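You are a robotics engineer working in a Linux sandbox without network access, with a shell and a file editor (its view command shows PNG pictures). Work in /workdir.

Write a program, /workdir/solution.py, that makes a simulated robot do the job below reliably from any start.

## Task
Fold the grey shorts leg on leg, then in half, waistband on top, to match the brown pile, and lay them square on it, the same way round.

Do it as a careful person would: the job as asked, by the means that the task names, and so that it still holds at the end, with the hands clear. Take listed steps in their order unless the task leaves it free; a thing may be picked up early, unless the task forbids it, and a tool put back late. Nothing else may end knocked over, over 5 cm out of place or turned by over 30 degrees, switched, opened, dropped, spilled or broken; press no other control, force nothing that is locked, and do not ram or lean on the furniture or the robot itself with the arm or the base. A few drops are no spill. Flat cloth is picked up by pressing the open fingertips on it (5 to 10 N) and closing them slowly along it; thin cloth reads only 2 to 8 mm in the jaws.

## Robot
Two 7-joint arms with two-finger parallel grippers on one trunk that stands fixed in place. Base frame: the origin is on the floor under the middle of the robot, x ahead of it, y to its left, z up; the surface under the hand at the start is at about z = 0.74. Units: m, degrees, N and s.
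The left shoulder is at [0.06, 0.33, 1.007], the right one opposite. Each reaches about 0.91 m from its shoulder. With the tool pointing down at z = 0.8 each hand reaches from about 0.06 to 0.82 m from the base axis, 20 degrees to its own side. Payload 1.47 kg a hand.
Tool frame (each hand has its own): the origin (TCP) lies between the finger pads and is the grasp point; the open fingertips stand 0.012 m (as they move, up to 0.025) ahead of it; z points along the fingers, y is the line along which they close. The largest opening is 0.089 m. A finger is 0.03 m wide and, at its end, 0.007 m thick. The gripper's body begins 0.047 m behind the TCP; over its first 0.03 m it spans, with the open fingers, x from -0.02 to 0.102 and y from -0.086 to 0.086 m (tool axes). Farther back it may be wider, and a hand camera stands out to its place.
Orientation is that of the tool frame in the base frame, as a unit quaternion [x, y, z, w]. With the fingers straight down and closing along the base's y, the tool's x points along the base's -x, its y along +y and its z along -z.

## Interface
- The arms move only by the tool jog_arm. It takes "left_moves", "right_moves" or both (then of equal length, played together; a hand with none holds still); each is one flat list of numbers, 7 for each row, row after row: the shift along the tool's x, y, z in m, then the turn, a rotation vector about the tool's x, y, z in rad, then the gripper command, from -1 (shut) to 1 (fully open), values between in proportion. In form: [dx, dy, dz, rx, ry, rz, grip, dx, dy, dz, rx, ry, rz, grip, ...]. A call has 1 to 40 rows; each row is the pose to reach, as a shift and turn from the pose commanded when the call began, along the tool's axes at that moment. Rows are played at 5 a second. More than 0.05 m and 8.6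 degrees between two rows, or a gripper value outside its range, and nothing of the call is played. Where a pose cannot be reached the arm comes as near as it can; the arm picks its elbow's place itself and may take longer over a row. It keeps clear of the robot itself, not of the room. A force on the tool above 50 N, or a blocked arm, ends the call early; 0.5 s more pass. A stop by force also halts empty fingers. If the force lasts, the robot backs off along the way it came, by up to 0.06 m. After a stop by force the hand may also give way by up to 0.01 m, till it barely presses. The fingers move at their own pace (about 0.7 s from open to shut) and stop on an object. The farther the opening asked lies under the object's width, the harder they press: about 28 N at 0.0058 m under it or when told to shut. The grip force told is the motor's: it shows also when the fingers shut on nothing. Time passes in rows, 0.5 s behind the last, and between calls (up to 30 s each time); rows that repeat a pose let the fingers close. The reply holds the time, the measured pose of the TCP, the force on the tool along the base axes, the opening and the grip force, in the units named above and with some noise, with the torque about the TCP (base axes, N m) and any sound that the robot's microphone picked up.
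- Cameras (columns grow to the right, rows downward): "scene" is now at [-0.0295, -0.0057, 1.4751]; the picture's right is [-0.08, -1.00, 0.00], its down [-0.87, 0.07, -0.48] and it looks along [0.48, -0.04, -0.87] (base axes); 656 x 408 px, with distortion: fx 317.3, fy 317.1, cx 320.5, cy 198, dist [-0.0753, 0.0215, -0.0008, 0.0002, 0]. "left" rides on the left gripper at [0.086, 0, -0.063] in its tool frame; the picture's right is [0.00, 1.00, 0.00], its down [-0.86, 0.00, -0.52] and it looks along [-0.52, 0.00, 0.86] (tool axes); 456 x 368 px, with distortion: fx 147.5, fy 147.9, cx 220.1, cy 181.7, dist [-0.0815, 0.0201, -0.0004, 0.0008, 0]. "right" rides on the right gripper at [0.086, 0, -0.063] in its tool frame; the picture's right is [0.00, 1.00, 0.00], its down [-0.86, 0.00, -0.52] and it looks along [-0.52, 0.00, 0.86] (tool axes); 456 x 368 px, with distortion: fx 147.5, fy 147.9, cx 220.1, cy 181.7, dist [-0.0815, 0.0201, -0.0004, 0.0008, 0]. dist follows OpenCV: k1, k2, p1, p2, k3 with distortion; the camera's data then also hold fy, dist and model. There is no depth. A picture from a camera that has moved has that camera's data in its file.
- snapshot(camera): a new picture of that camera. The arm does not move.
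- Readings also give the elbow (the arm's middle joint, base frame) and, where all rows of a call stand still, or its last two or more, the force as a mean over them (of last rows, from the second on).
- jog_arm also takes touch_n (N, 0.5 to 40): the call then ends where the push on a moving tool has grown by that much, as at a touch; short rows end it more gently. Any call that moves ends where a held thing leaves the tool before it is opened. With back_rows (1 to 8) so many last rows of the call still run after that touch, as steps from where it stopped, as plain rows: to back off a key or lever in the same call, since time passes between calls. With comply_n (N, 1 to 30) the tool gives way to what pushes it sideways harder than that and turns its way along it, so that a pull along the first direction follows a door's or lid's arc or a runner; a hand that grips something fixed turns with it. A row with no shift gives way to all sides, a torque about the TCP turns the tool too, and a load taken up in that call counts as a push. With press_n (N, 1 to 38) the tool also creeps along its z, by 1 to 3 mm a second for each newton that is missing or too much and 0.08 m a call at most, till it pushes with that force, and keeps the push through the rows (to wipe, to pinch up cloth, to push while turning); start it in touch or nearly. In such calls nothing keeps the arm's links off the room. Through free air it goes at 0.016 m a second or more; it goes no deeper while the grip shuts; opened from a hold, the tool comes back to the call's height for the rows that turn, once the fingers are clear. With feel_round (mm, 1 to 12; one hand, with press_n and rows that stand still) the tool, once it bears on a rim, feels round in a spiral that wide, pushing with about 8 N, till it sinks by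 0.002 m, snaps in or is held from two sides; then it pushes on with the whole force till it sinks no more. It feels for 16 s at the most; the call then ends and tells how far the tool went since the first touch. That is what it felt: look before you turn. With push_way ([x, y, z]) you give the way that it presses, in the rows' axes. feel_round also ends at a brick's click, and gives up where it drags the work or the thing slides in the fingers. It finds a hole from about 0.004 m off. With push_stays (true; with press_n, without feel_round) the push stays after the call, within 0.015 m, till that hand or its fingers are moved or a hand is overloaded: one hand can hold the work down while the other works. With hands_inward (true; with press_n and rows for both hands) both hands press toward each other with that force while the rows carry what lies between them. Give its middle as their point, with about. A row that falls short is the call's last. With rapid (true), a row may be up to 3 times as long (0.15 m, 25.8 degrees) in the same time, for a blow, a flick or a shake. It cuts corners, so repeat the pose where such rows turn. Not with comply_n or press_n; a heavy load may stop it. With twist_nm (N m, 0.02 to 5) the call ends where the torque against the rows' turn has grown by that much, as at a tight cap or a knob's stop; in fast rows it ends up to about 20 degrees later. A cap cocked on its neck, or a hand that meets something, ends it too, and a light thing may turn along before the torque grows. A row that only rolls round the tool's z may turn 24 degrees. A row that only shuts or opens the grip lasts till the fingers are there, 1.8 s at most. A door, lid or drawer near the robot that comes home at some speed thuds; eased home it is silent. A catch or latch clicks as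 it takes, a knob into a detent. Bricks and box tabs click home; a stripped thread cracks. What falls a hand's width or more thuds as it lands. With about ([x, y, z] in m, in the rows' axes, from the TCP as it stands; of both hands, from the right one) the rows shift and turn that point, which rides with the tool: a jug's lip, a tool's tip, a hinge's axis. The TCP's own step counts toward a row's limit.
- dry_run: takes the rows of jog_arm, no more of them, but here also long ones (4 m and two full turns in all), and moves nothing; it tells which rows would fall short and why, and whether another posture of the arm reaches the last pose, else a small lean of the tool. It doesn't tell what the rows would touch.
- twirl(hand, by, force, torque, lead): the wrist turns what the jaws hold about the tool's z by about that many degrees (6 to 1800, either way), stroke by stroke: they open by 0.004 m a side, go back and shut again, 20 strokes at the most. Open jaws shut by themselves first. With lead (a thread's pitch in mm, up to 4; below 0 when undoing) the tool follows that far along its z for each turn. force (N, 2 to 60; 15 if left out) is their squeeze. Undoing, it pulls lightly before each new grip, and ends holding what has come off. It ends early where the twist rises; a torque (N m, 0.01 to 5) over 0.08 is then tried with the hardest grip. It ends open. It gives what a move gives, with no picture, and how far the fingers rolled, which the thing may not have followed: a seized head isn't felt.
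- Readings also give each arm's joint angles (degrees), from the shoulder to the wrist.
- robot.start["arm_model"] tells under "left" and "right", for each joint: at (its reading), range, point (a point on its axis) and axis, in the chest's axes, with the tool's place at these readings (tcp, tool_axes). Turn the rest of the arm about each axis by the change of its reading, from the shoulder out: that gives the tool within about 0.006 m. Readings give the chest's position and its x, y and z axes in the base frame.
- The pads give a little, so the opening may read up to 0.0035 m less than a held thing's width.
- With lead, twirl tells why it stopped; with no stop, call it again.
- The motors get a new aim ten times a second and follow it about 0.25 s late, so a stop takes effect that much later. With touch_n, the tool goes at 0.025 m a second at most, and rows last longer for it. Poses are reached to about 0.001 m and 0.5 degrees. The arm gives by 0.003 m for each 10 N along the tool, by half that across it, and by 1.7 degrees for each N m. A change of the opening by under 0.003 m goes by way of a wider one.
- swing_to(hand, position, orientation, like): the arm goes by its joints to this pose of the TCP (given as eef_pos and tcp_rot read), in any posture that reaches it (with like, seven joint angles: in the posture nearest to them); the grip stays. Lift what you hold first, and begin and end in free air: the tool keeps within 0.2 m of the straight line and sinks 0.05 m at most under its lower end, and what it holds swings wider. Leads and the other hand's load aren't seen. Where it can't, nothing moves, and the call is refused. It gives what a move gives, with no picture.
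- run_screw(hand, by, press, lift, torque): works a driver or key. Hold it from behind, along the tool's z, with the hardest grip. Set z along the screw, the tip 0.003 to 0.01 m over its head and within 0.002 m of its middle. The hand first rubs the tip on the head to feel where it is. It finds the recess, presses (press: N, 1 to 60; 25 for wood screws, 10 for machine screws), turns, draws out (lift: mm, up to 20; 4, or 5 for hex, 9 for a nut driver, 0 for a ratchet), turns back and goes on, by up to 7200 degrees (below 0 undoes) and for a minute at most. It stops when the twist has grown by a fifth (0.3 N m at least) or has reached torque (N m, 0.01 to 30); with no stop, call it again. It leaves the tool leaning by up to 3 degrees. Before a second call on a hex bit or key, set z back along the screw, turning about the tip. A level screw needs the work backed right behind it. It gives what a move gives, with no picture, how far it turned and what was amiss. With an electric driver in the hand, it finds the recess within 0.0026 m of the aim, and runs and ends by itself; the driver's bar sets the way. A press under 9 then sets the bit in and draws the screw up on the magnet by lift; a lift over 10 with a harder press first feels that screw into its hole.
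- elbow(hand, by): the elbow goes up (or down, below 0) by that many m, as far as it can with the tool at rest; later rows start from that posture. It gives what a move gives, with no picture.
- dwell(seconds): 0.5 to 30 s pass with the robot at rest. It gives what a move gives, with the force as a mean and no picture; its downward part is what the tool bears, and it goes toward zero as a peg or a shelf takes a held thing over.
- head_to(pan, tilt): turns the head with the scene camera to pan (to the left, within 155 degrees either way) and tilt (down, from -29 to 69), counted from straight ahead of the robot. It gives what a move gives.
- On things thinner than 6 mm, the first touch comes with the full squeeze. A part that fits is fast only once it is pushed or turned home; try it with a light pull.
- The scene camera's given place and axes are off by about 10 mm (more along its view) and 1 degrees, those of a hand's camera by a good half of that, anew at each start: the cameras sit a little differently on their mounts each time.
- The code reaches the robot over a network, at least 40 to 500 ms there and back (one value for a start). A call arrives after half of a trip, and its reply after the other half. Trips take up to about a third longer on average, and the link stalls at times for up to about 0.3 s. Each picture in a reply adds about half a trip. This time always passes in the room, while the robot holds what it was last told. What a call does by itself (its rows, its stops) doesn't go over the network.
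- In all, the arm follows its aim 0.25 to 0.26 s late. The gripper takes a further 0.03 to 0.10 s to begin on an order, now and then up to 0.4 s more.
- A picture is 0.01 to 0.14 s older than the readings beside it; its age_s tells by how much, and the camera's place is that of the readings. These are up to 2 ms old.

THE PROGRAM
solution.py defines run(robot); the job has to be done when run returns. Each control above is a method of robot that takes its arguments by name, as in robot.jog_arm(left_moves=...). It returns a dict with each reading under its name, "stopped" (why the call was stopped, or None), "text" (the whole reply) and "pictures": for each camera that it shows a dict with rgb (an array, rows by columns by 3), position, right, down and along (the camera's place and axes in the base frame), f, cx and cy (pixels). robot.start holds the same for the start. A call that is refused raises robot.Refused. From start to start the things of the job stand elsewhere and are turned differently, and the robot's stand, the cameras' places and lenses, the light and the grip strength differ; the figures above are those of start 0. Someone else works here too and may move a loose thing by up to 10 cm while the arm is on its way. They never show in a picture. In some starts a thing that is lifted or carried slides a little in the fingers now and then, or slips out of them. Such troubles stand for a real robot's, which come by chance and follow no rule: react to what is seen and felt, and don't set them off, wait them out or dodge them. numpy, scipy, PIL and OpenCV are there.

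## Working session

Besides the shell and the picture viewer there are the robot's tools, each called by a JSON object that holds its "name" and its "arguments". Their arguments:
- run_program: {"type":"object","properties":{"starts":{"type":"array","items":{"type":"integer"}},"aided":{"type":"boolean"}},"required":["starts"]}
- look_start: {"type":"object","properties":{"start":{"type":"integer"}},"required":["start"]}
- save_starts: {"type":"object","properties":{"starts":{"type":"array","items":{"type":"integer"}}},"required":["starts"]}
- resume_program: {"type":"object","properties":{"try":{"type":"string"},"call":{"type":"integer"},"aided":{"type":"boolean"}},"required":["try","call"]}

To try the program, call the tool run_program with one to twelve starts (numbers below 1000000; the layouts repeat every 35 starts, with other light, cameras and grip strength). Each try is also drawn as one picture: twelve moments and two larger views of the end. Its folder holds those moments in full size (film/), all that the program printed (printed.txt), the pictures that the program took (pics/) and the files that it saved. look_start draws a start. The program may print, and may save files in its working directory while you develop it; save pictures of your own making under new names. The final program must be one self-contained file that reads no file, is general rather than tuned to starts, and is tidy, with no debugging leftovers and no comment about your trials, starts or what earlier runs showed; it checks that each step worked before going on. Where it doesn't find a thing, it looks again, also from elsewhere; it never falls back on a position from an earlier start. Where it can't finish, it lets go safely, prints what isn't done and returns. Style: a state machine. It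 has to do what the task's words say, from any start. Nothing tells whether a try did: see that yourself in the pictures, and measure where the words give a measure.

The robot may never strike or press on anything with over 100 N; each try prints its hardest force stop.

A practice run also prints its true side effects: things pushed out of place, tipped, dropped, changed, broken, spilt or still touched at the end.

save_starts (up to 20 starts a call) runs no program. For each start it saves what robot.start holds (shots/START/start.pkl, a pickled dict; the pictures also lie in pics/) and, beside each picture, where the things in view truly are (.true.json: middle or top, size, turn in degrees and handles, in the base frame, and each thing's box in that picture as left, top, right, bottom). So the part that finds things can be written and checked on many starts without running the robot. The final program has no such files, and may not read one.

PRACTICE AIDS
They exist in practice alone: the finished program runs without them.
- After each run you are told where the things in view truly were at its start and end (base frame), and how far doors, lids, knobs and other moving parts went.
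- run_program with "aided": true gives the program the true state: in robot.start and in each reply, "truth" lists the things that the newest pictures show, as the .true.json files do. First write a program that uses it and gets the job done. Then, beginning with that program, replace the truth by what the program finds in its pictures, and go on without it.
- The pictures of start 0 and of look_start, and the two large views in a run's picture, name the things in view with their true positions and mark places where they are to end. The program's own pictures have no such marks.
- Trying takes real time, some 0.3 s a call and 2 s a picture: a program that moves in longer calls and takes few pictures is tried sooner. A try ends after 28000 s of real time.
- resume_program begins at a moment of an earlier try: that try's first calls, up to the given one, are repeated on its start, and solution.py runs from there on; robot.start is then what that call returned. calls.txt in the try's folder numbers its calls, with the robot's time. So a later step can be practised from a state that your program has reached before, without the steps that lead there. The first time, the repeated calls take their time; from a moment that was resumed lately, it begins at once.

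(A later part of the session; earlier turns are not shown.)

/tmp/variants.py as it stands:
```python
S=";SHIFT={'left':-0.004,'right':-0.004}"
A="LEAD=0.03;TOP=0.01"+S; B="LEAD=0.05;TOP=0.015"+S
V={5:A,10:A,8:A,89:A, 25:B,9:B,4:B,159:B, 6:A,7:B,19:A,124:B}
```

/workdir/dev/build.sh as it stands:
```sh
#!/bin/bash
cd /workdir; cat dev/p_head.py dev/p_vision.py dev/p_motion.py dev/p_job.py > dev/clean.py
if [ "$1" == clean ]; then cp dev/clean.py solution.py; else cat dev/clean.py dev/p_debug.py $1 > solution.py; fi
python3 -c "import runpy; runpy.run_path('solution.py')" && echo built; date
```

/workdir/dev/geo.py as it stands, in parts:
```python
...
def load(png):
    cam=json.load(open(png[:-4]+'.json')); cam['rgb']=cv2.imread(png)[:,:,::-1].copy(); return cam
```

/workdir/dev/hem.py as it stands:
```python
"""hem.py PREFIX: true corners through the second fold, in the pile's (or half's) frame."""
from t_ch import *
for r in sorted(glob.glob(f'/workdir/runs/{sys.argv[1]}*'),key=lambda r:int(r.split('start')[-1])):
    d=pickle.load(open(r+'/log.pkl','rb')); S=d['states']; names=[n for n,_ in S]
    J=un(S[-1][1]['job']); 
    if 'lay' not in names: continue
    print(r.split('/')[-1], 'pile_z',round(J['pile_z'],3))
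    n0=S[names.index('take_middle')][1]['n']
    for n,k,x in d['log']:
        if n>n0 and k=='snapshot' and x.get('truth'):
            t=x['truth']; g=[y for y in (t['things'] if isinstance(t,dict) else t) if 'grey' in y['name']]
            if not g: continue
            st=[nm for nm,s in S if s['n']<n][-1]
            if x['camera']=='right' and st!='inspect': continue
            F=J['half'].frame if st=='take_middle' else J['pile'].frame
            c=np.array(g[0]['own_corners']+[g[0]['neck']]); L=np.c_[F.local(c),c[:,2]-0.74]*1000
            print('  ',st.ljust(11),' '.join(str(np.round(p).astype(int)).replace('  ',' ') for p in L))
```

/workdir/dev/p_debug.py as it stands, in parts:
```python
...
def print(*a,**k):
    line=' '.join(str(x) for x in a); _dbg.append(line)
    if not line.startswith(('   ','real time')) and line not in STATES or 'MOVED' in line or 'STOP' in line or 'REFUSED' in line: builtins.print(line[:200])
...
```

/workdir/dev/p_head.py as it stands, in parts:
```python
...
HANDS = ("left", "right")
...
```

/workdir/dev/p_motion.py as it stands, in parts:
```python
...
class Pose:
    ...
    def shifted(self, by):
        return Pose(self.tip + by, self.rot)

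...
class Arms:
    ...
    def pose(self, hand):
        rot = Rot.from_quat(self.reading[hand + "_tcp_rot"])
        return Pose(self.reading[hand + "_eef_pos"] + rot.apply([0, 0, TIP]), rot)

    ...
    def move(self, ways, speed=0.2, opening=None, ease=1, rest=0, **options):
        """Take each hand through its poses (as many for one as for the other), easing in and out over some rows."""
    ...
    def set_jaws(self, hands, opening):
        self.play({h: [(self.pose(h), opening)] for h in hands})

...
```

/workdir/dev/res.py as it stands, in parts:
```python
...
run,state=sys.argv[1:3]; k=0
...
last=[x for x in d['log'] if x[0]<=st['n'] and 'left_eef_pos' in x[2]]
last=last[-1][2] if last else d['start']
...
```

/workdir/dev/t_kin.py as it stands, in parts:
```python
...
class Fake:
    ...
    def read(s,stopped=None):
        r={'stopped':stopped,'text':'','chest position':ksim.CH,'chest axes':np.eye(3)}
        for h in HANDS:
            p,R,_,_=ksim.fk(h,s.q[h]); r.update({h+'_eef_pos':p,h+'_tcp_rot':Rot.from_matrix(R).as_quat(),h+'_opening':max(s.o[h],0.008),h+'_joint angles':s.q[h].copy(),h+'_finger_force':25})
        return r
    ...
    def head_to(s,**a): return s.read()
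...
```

{"name": "run_program", "arguments": {"starts": [5,10,8,89,25,9,4,159,6,7,19,124], "aided": true}}

```text
start 5: the program ran to its end; ended at 188 s after 88 calls; force stops 0; side effects: none; picture: runs/019_start5/film.png
truly, at the start (base frame, m): grey work shorts middle [0.503, 0.02, 0.743], its own corners (two of the hem, then the upper outer ends) [[0.244, 0.32, 0.746], [0.288, -0.313, 0.746], [0.758, -0.161, 0.747], [0.73, 0.231, 0.751]], the middle of its top edge [0.744, 0.037, 0.742], 100% lying open; folded brown shorts middle [0.522, -0.528, 0.764], turned -95.0 degrees; folded brown shorts middle [0.528, -0.522, 0.748], turned -97.0 degrees
truly, at the end (base frame, m): grey work shorts middle [0.522, -0.506, 0.782], its own corners (two of the hem, then the upper outer ends) [[0.561, -0.668, 0.773], [0.583, -0.673, 0.767], [0.675, -0.582, 0.768], [0.659, -0.575, 0.795]], the middle of its top edge [0.686, -0.386, 0.782], 31% lying open; folded brown shorts middle [0.522, -0.528, 0.764], turned -95.0 degrees; folded brown shorts middle [0.528, -0.522, 0.748], turned -97.0 degrees
variant LEAD=0.03;TOP=0.01;SHIFT={'left':-0.004,'right':-0.004}
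  relocated [-0.    -0.002] 0.0 0.0004 tilt 16.0
  0.284 x 0.294 m on a pile of 0.272 x 0.303 m, 9 mm along, 4 mm across, turned by 0 degrees
Done.

start 10: the program ran to its end; ended at 212 s after 88 calls; force stops 0; side effects: none; picture: runs/019_start10/film.png
truly, at the start (base frame, m): grey work shorts middle [0.503, 0.02, 0.743], its own corners (two of the hem, then the upper outer ends) [[0.244, 0.32, 0.746], [0.288, -0.313, 0.746], [0.758, -0.161, 0.747], [0.73, 0.231, 0.751]], the middle of its top edge [0.744, 0.037, 0.742], 100% lying open; folded brown shorts middle [0.473, -0.492, 0.764], turned -83.0 degrees; folded brown shorts middle [0.477, -0.486, 0.748], turned -86.0 degrees
truly, at the end (base frame, m): grey work shorts middle [0.463, -0.476, 0.783], its own corners (two of the hem, then the upper outer ends) [[0.539, -0.619, 0.773], [0.565, -0.631, 0.775], [0.624, -0.52, 0.775], [0.614, -0.512, 0.794]], the middle of its top edge [0.602, -0.325, 0.78], 31% lying open; folded brown shorts middle [0.472, -0.492, 0.764], turned -83.0 degrees; folded brown shorts middle [0.477, -0.486, 0.748], turned -86.0 degrees
variant LEAD=0.03;TOP=0.01;SHIFT={'left':-0.004,'right':-0.004}
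  relocated [ 0.001 -0.004] 1.5 0.0007 tilt 0.0
  0.281 x 0.295 m on a pile of 0.271 x 0.301 m, 5 mm along, -2 mm across, turned by 1 degrees
Done.

start 8: the program ran to its end; ended at 191 s after 86 calls; force stops 0; side effects: none; picture: runs/019_start8/film.png
truly, at the start (base frame, m): grey work shorts middle [0.503, 0.02, 0.743], its own corners (two of the hem, then the upper outer ends) [[0.244, 0.32, 0.746], [0.288, -0.313, 0.746], [0.758, -0.161, 0.747], [0.73, 0.231, 0.751]], the middle of its top edge [0.744, 0.037, 0.742], 100% lying open; folded brown shorts middle [0.506, -0.485, 0.764], turned -91.0 degrees; folded brown shorts middle [0.511, -0.479, 0.748], turned -94.0 degrees
truly, at the end (base frame, m): grey work shorts middle [0.504, -0.466, 0.782], its own corners (two of the hem, then the upper outer ends) [[0.552, -0.626, 0.773], [0.582, -0.63, 0.779], [0.662, -0.525, 0.771], [0.646, -0.532, 0.79]], the middle of its top edge [0.663, -0.342, 0.791], 31% lying open; folded brown shorts middle [0.506, -0.485, 0.764], turned -91.0 degrees; folded brown shorts middle [0.511, -0.479, 0.748], turned -94.0 degrees
variant LEAD=0.03;TOP=0.01;SHIFT={'left':-0.004,'right':-0.004}
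  relocated [-0.003 -0.003] 0.0 0.0007 tilt 2.0
  0.284 x 0.294 m on a pile of 0.272 x 0.303 m, 9 mm along, 2 mm across, turned by -0 degrees
Done.

start 89: the program ran to its end; ended at 198 s after 88 calls; force stops 0; side effects: none; picture: runs/019_start89/film.png
truly, at the start (base frame, m): grey work shorts middle [0.503, -0.08, 0.743], its own corners (two of the hem, then the upper outer ends) [[0.244, 0.22, 0.746], [0.288, -0.413, 0.746], [0.758, -0.261, 0.747], [0.73, 0.131, 0.751]], the middle of its top edge [0.744, -0.063, 0.742], 100% lying open; folded brown shorts middle [0.444, -0.607, 0.764], turned -99.0 degrees; folded brown shorts middle [0.45, -0.602, 0.748], turned -102.0 degrees
truly, at the end (base frame, m): grey work shorts middle [0.443, -0.586, 0.781], its own corners (two of the hem, then the upper outer ends) [[0.474, -0.755, 0.776], [0.501, -0.755, 0.774], [0.587, -0.674, 0.773], [0.572, -0.668, 0.791]], the middle of its top edge [0.618, -0.487, 0.787], 31% lying open; blue wash basket middle [0.76, 0.43, 0.78], turned -90.0 degrees
variant LEAD=0.03;TOP=0.01;SHIFT={'left':-0.004,'right':-0.004}
  relocated [0.001 0.   ] 0.0 0.0002 tilt 22
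  0.283 x 0.288 m on a pile of 0.273 x 0.302 m, 7 mm along, 2 mm across, turned by -0 degrees
Done.

start 25: the program ran to its end; ended at 201 s after 88 calls; force stops 0; side effects: none; picture: runs/019_start25/film.png
truly, at the start (base frame, m): grey work shorts middle [0.503, 0.02, 0.743], its own corners (two of the hem, then the upper outer ends) [[0.244, 0.32, 0.746], [0.288, -0.313, 0.746], [0.758, -0.161, 0.747], [0.73, 0.231, 0.751]], the middle of its top edge [0.744, 0.037, 0.742], 100% lying open; folded brown shorts middle [0.472, -0.528, 0.764], turned -107.0 degrees
truly, at the end (base frame, m): grey work shorts middle [0.466, -0.501, 0.782], its own corners (two of the hem, then the upper outer ends) [[0.47, -0.666, 0.775], [0.505, -0.682, 0.775], [0.606, -0.605, 0.775], [0.594, -0.597, 0.791]], the middle of its top edge [0.655, -0.416, 0.785], 32% lying open; folded brown shorts middle [0.472, -0.528, 0.764], turned -107.0 degrees; folded brown shorts middle [0.479, -0.524, 0.748], turned -110.0 degrees
variant LEAD=0.05;TOP=0.015;SHIFT={'left':-0.004,'right':-0.004}
  relocated [-0.001  0.   ] 0.0 0.0 tilt 22
  0.289 x 0.296 m on a pile of 0.272 x 0.302 m, -1 mm along, 5 mm across, turned by 1 degrees
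Done.

start 9: the program ran to its end; ended at 235 s after 88 calls; force stops 0; side effects: none; picture: runs/019_start9/film.png
truly, at the start (base frame, m): grey work shorts middle [0.503, 0.07, 0.743], its own corners (two of the hem, then the upper outer ends) [[0.244, 0.37, 0.746], [0.288, -0.263, 0.746], [0.758, -0.111, 0.747], [0.73, 0.281, 0.751]], the middle of its top edge [0.744, 0.087, 0.742], 100% lying open
truly, at the end (base frame, m): grey work shorts middle [0.401, -0.472, 0.782], its own corners (two of the hem, then the upper outer ends) [[0.487, -0.602, 0.773], [0.526, -0.606, 0.774], [0.569, -0.478, 0.774], [0.56, -0.493, 0.791]], the middle of its top edge [0.517, -0.311, 0.787], 31% lying open; folded brown shorts middle [0.416, -0.488, 0.764], turned -76.0 degrees; folded brown shorts middle [0.42, -0.481, 0.748], turned -78.0 degrees
variant LEAD=0.05;TOP=0.015;SHIFT={'left':-0.004,'right':-0.004}
  relocated [-0.001 -0.004] 0.0 0.0011 tilt 0.0
  0.287 x 0.292 m on a pile of 0.272 x 0.302 m, 1 mm along, 2 mm across, turned by 2 degrees
Done.

start 4: the program ran to its end; ended at 194 s after 88 calls; force stops 0; side effects: none; picture: runs/019_start4/film.png
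truly, at the start (base frame, m): grey work shorts middle [0.503, 0.02, 0.743], its own corners (two of the hem, then the upper outer ends) [[0.244, 0.32, 0.746], [0.288, -0.313, 0.746], [0.758, -0.161, 0.747], [0.73, 0.231, 0.751]], the middle of its top edge [0.744, 0.037, 0.742], 100% lying open; folded brown shorts middle [0.496, -0.514, 0.764], turned -95.0 degrees; folded brown shorts middle [0.502, -0.508, 0.748], turned -98.0 degrees
truly, at the end (base frame, m): grey work shorts middle [0.493, -0.495, 0.781], its own corners (two of the hem, then the upper outer ends) [[0.525, -0.656, 0.773], [0.557, -0.662, 0.775], [0.646, -0.566, 0.769], [0.637, -0.573, 0.791]], the middle of its top edge [0.662, -0.386, 0.794], 31% lying open; folded brown shorts middle [0.495, -0.514, 0.764], turned -95.0 degrees; folded brown shorts middle [0.501, -0.508, 0.748], turned -98.0 degrees
variant LEAD=0.05;TOP=0.015;SHIFT={'left':-0.004,'right':-0.004}
  relocated [ 0.002 -0.002] 0.0 0.0008 tilt 15.5
  0.286 x 0.289 m on a pile of 0.273 x 0.301 m, 8 mm along, -1 mm across, turned by 0 degrees
Done.

start 159: the program ran to its end; ended at 137 s after 63 calls; force stops 0; side effects: none; picture: runs/019_start159/film.png
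truly, at the start (base frame, m): grey work shorts middle [0.503, -0.08, 0.743], its own corners (two of the hem, then the upper outer ends) [[0.244, 0.22, 0.746], [0.288, -0.413, 0.746], [0.758, -0.261, 0.747], [0.73, 0.131, 0.751]], the middle of its top edge [0.744, -0.063, 0.742], 100% lying open; folded brown shorts middle [0.444, -0.607, 0.764], turned -99.0 degrees; folded brown shorts middle [0.45, -0.602, 0.748], turned -102.0 degrees
truly, at the end (base frame, m): grey work shorts middle [0.554, -0.201, 0.75], its own corners (two of the hem, then the upper outer ends) [[0.454, -0.226, 0.762], [0.282, -0.372, 0.742], [0.758, -0.259, 0.744], [0.741, -0.273, 0.755]], the middle of its top edge [0.742, -0.083, 0.751], 47% lying open; blue wash basket middle [0.76, 0.43, 0.78], turned -90.0 degrees
variant LEAD=0.05;TOP=0.015;SHIFT={'left':-0.004,'right':-0.004}
  no shorts are to be seen that lie open or leg on leg
Not done: fold the shorts leg on leg; fold them in half; lay them square on the pile

start 6: the program ran to its end; ended at 201 s after 88 calls; force stops 0; side effects: none; picture: runs/019_start6/film.png
truly, at the start (base frame, m): grey work shorts middle [0.553, 0.07, 0.743], its own corners (two of the hem, then the upper outer ends) [[0.293, 0.37, 0.746], [0.338, -0.263, 0.746], [0.808, -0.111, 0.747], [0.78, 0.281, 0.751]], the middle of its top edge [0.794, 0.087, 0.742], 100% lying open
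truly, at the end (base frame, m): grey work shorts middle [0.53, -0.436, 0.781], its own corners (two of the hem, then the upper outer ends) [[0.574, -0.599, 0.774], [0.612, -0.6, 0.781], [0.689, -0.479, 0.771], [0.677, -0.492, 0.789]], the middle of its top edge [0.678, -0.302, 0.786], 31% lying open; folded brown shorts middle [0.533, -0.462, 0.764], turned -90.0 degrees; folded brown shorts middle [0.539, -0.456, 0.748], turned -93.0 degrees
variant LEAD=0.03;TOP=0.01;SHIFT={'left':-0.004,'right':-0.004}
  relocated [ 0.002 -0.004] 0.0 0.0013 tilt 1.0
  0.280 x 0.301 m on a pile of 0.273 x 0.303 m, 9 mm along, 7 mm across, turned by 3 degrees
Done.

start 7: the program ran to its end; ended at 231 s after 88 calls; force stops 0; side effects: none; picture: runs/019_start7/film.png
truly, at the start (base frame, m): grey work shorts middle [0.503, 0.02, 0.743], its own corners (two of the hem, then the upper outer ends) [[0.244, 0.32, 0.746], [0.288, -0.313, 0.746], [0.758, -0.161, 0.747], [0.73, 0.231, 0.751]], the middle of its top edge [0.744, 0.037, 0.742], 100% lying open
truly, at the end (base frame, m): grey work shorts middle [0.428, -0.499, 0.782], its own corners (two of the hem, then the upper outer ends) [[0.454, -0.658, 0.773], [0.478, -0.673, 0.761], [0.575, -0.586, 0.774], [0.557, -0.577, 0.793]], the middle of its top edge [0.603, -0.395, 0.788], 32% lying open; folded brown shorts middle [0.43, -0.524, 0.764], turned -102.0 degrees; folded brown shorts middle [0.437, -0.52, 0.748], turned -105.0 degrees
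variant LEAD=0.05;TOP=0.015;SHIFT={'left':-0.004,'right':-0.004}
  relocated [-0.002 -0.002] 0.0 0.0005 tilt 12.5
  0.287 x 0.300 m on a pile of 0.274 x 0.303 m, 4 mm along, 8 mm across, turned by 1 degrees
Done.

start 19: the program ran to its end; ended at 193 s after 88 calls; force stops 0; side effects: none; picture: runs/019_start19/film.png
truly, at the start (base frame, m): grey work shorts middle [0.503, -0.08, 0.743], its own corners (two of the hem, then the upper outer ends) [[0.244, 0.22, 0.746], [0.288, -0.413, 0.746], [0.758, -0.261, 0.747], [0.73, 0.131, 0.751]], the middle of its top edge [0.744, -0.063, 0.742], 100% lying open
truly, at the end (base frame, m): grey work shorts middle [0.446, -0.589, 0.783], its own corners (two of the hem, then the upper outer ends) [[0.49, -0.75, 0.773], [0.506, -0.758, 0.784], [0.589, -0.682, 0.771], [0.576, -0.67, 0.793]], the middle of its top edge [0.623, -0.489, 0.782], 30% lying open; blue wash basket middle [0.76, 0.43, 0.78], turned -90.0 degrees
variant LEAD=0.03;TOP=0.01;SHIFT={'left':-0.004,'right':-0.004}
  relocated [-0.002  0.001] 0.0 0.0002 tilt 22
  0.283 x 0.288 m on a pile of 0.273 x 0.303 m, 12 mm along, 1 mm across, turned by -0 degrees
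Done.

start 124: the program ran to its end; ended at 204 s after 86 calls; force stops 0; side effects: none; picture: runs/019_start124/film.png
truly, at the start (base frame, m): grey work shorts middle [0.503, -0.08, 0.743], its own corners (two of the hem, then the upper outer ends) [[0.244, 0.22, 0.746], [0.288, -0.413, 0.746], [0.758, -0.261, 0.747], [0.73, 0.131, 0.751]], the middle of its top edge [0.744, -0.063, 0.742], 100% lying open; folded brown shorts middle [0.444, -0.607, 0.764], turned -99.0 degrees; folded brown shorts middle [0.451, -0.602, 0.748], turned -102.0 degrees
truly, at the end (base frame, m): grey work shorts middle [0.445, -0.579, 0.782], its own corners (two of the hem, then the upper outer ends) [[0.453, -0.751, 0.782], [0.5, -0.749, 0.776], [0.595, -0.654, 0.77], [0.577, -0.668, 0.791]], the middle of its top edge [0.621, -0.489, 0.789], 32% lying open; blue wash basket middle [0.76, 0.43, 0.78], turned -90.0 degrees
variant LEAD=0.05;TOP=0.015;SHIFT={'left':-0.004,'right':-0.004}
  relocated [ 0.001 -0.   ] 0.0 0.0 tilt 22
  0.285 x 0.301 m on a pile of 0.270 x 0.300 m, 8 mm along, 7 mm across, turned by -1 degrees
Done.
```

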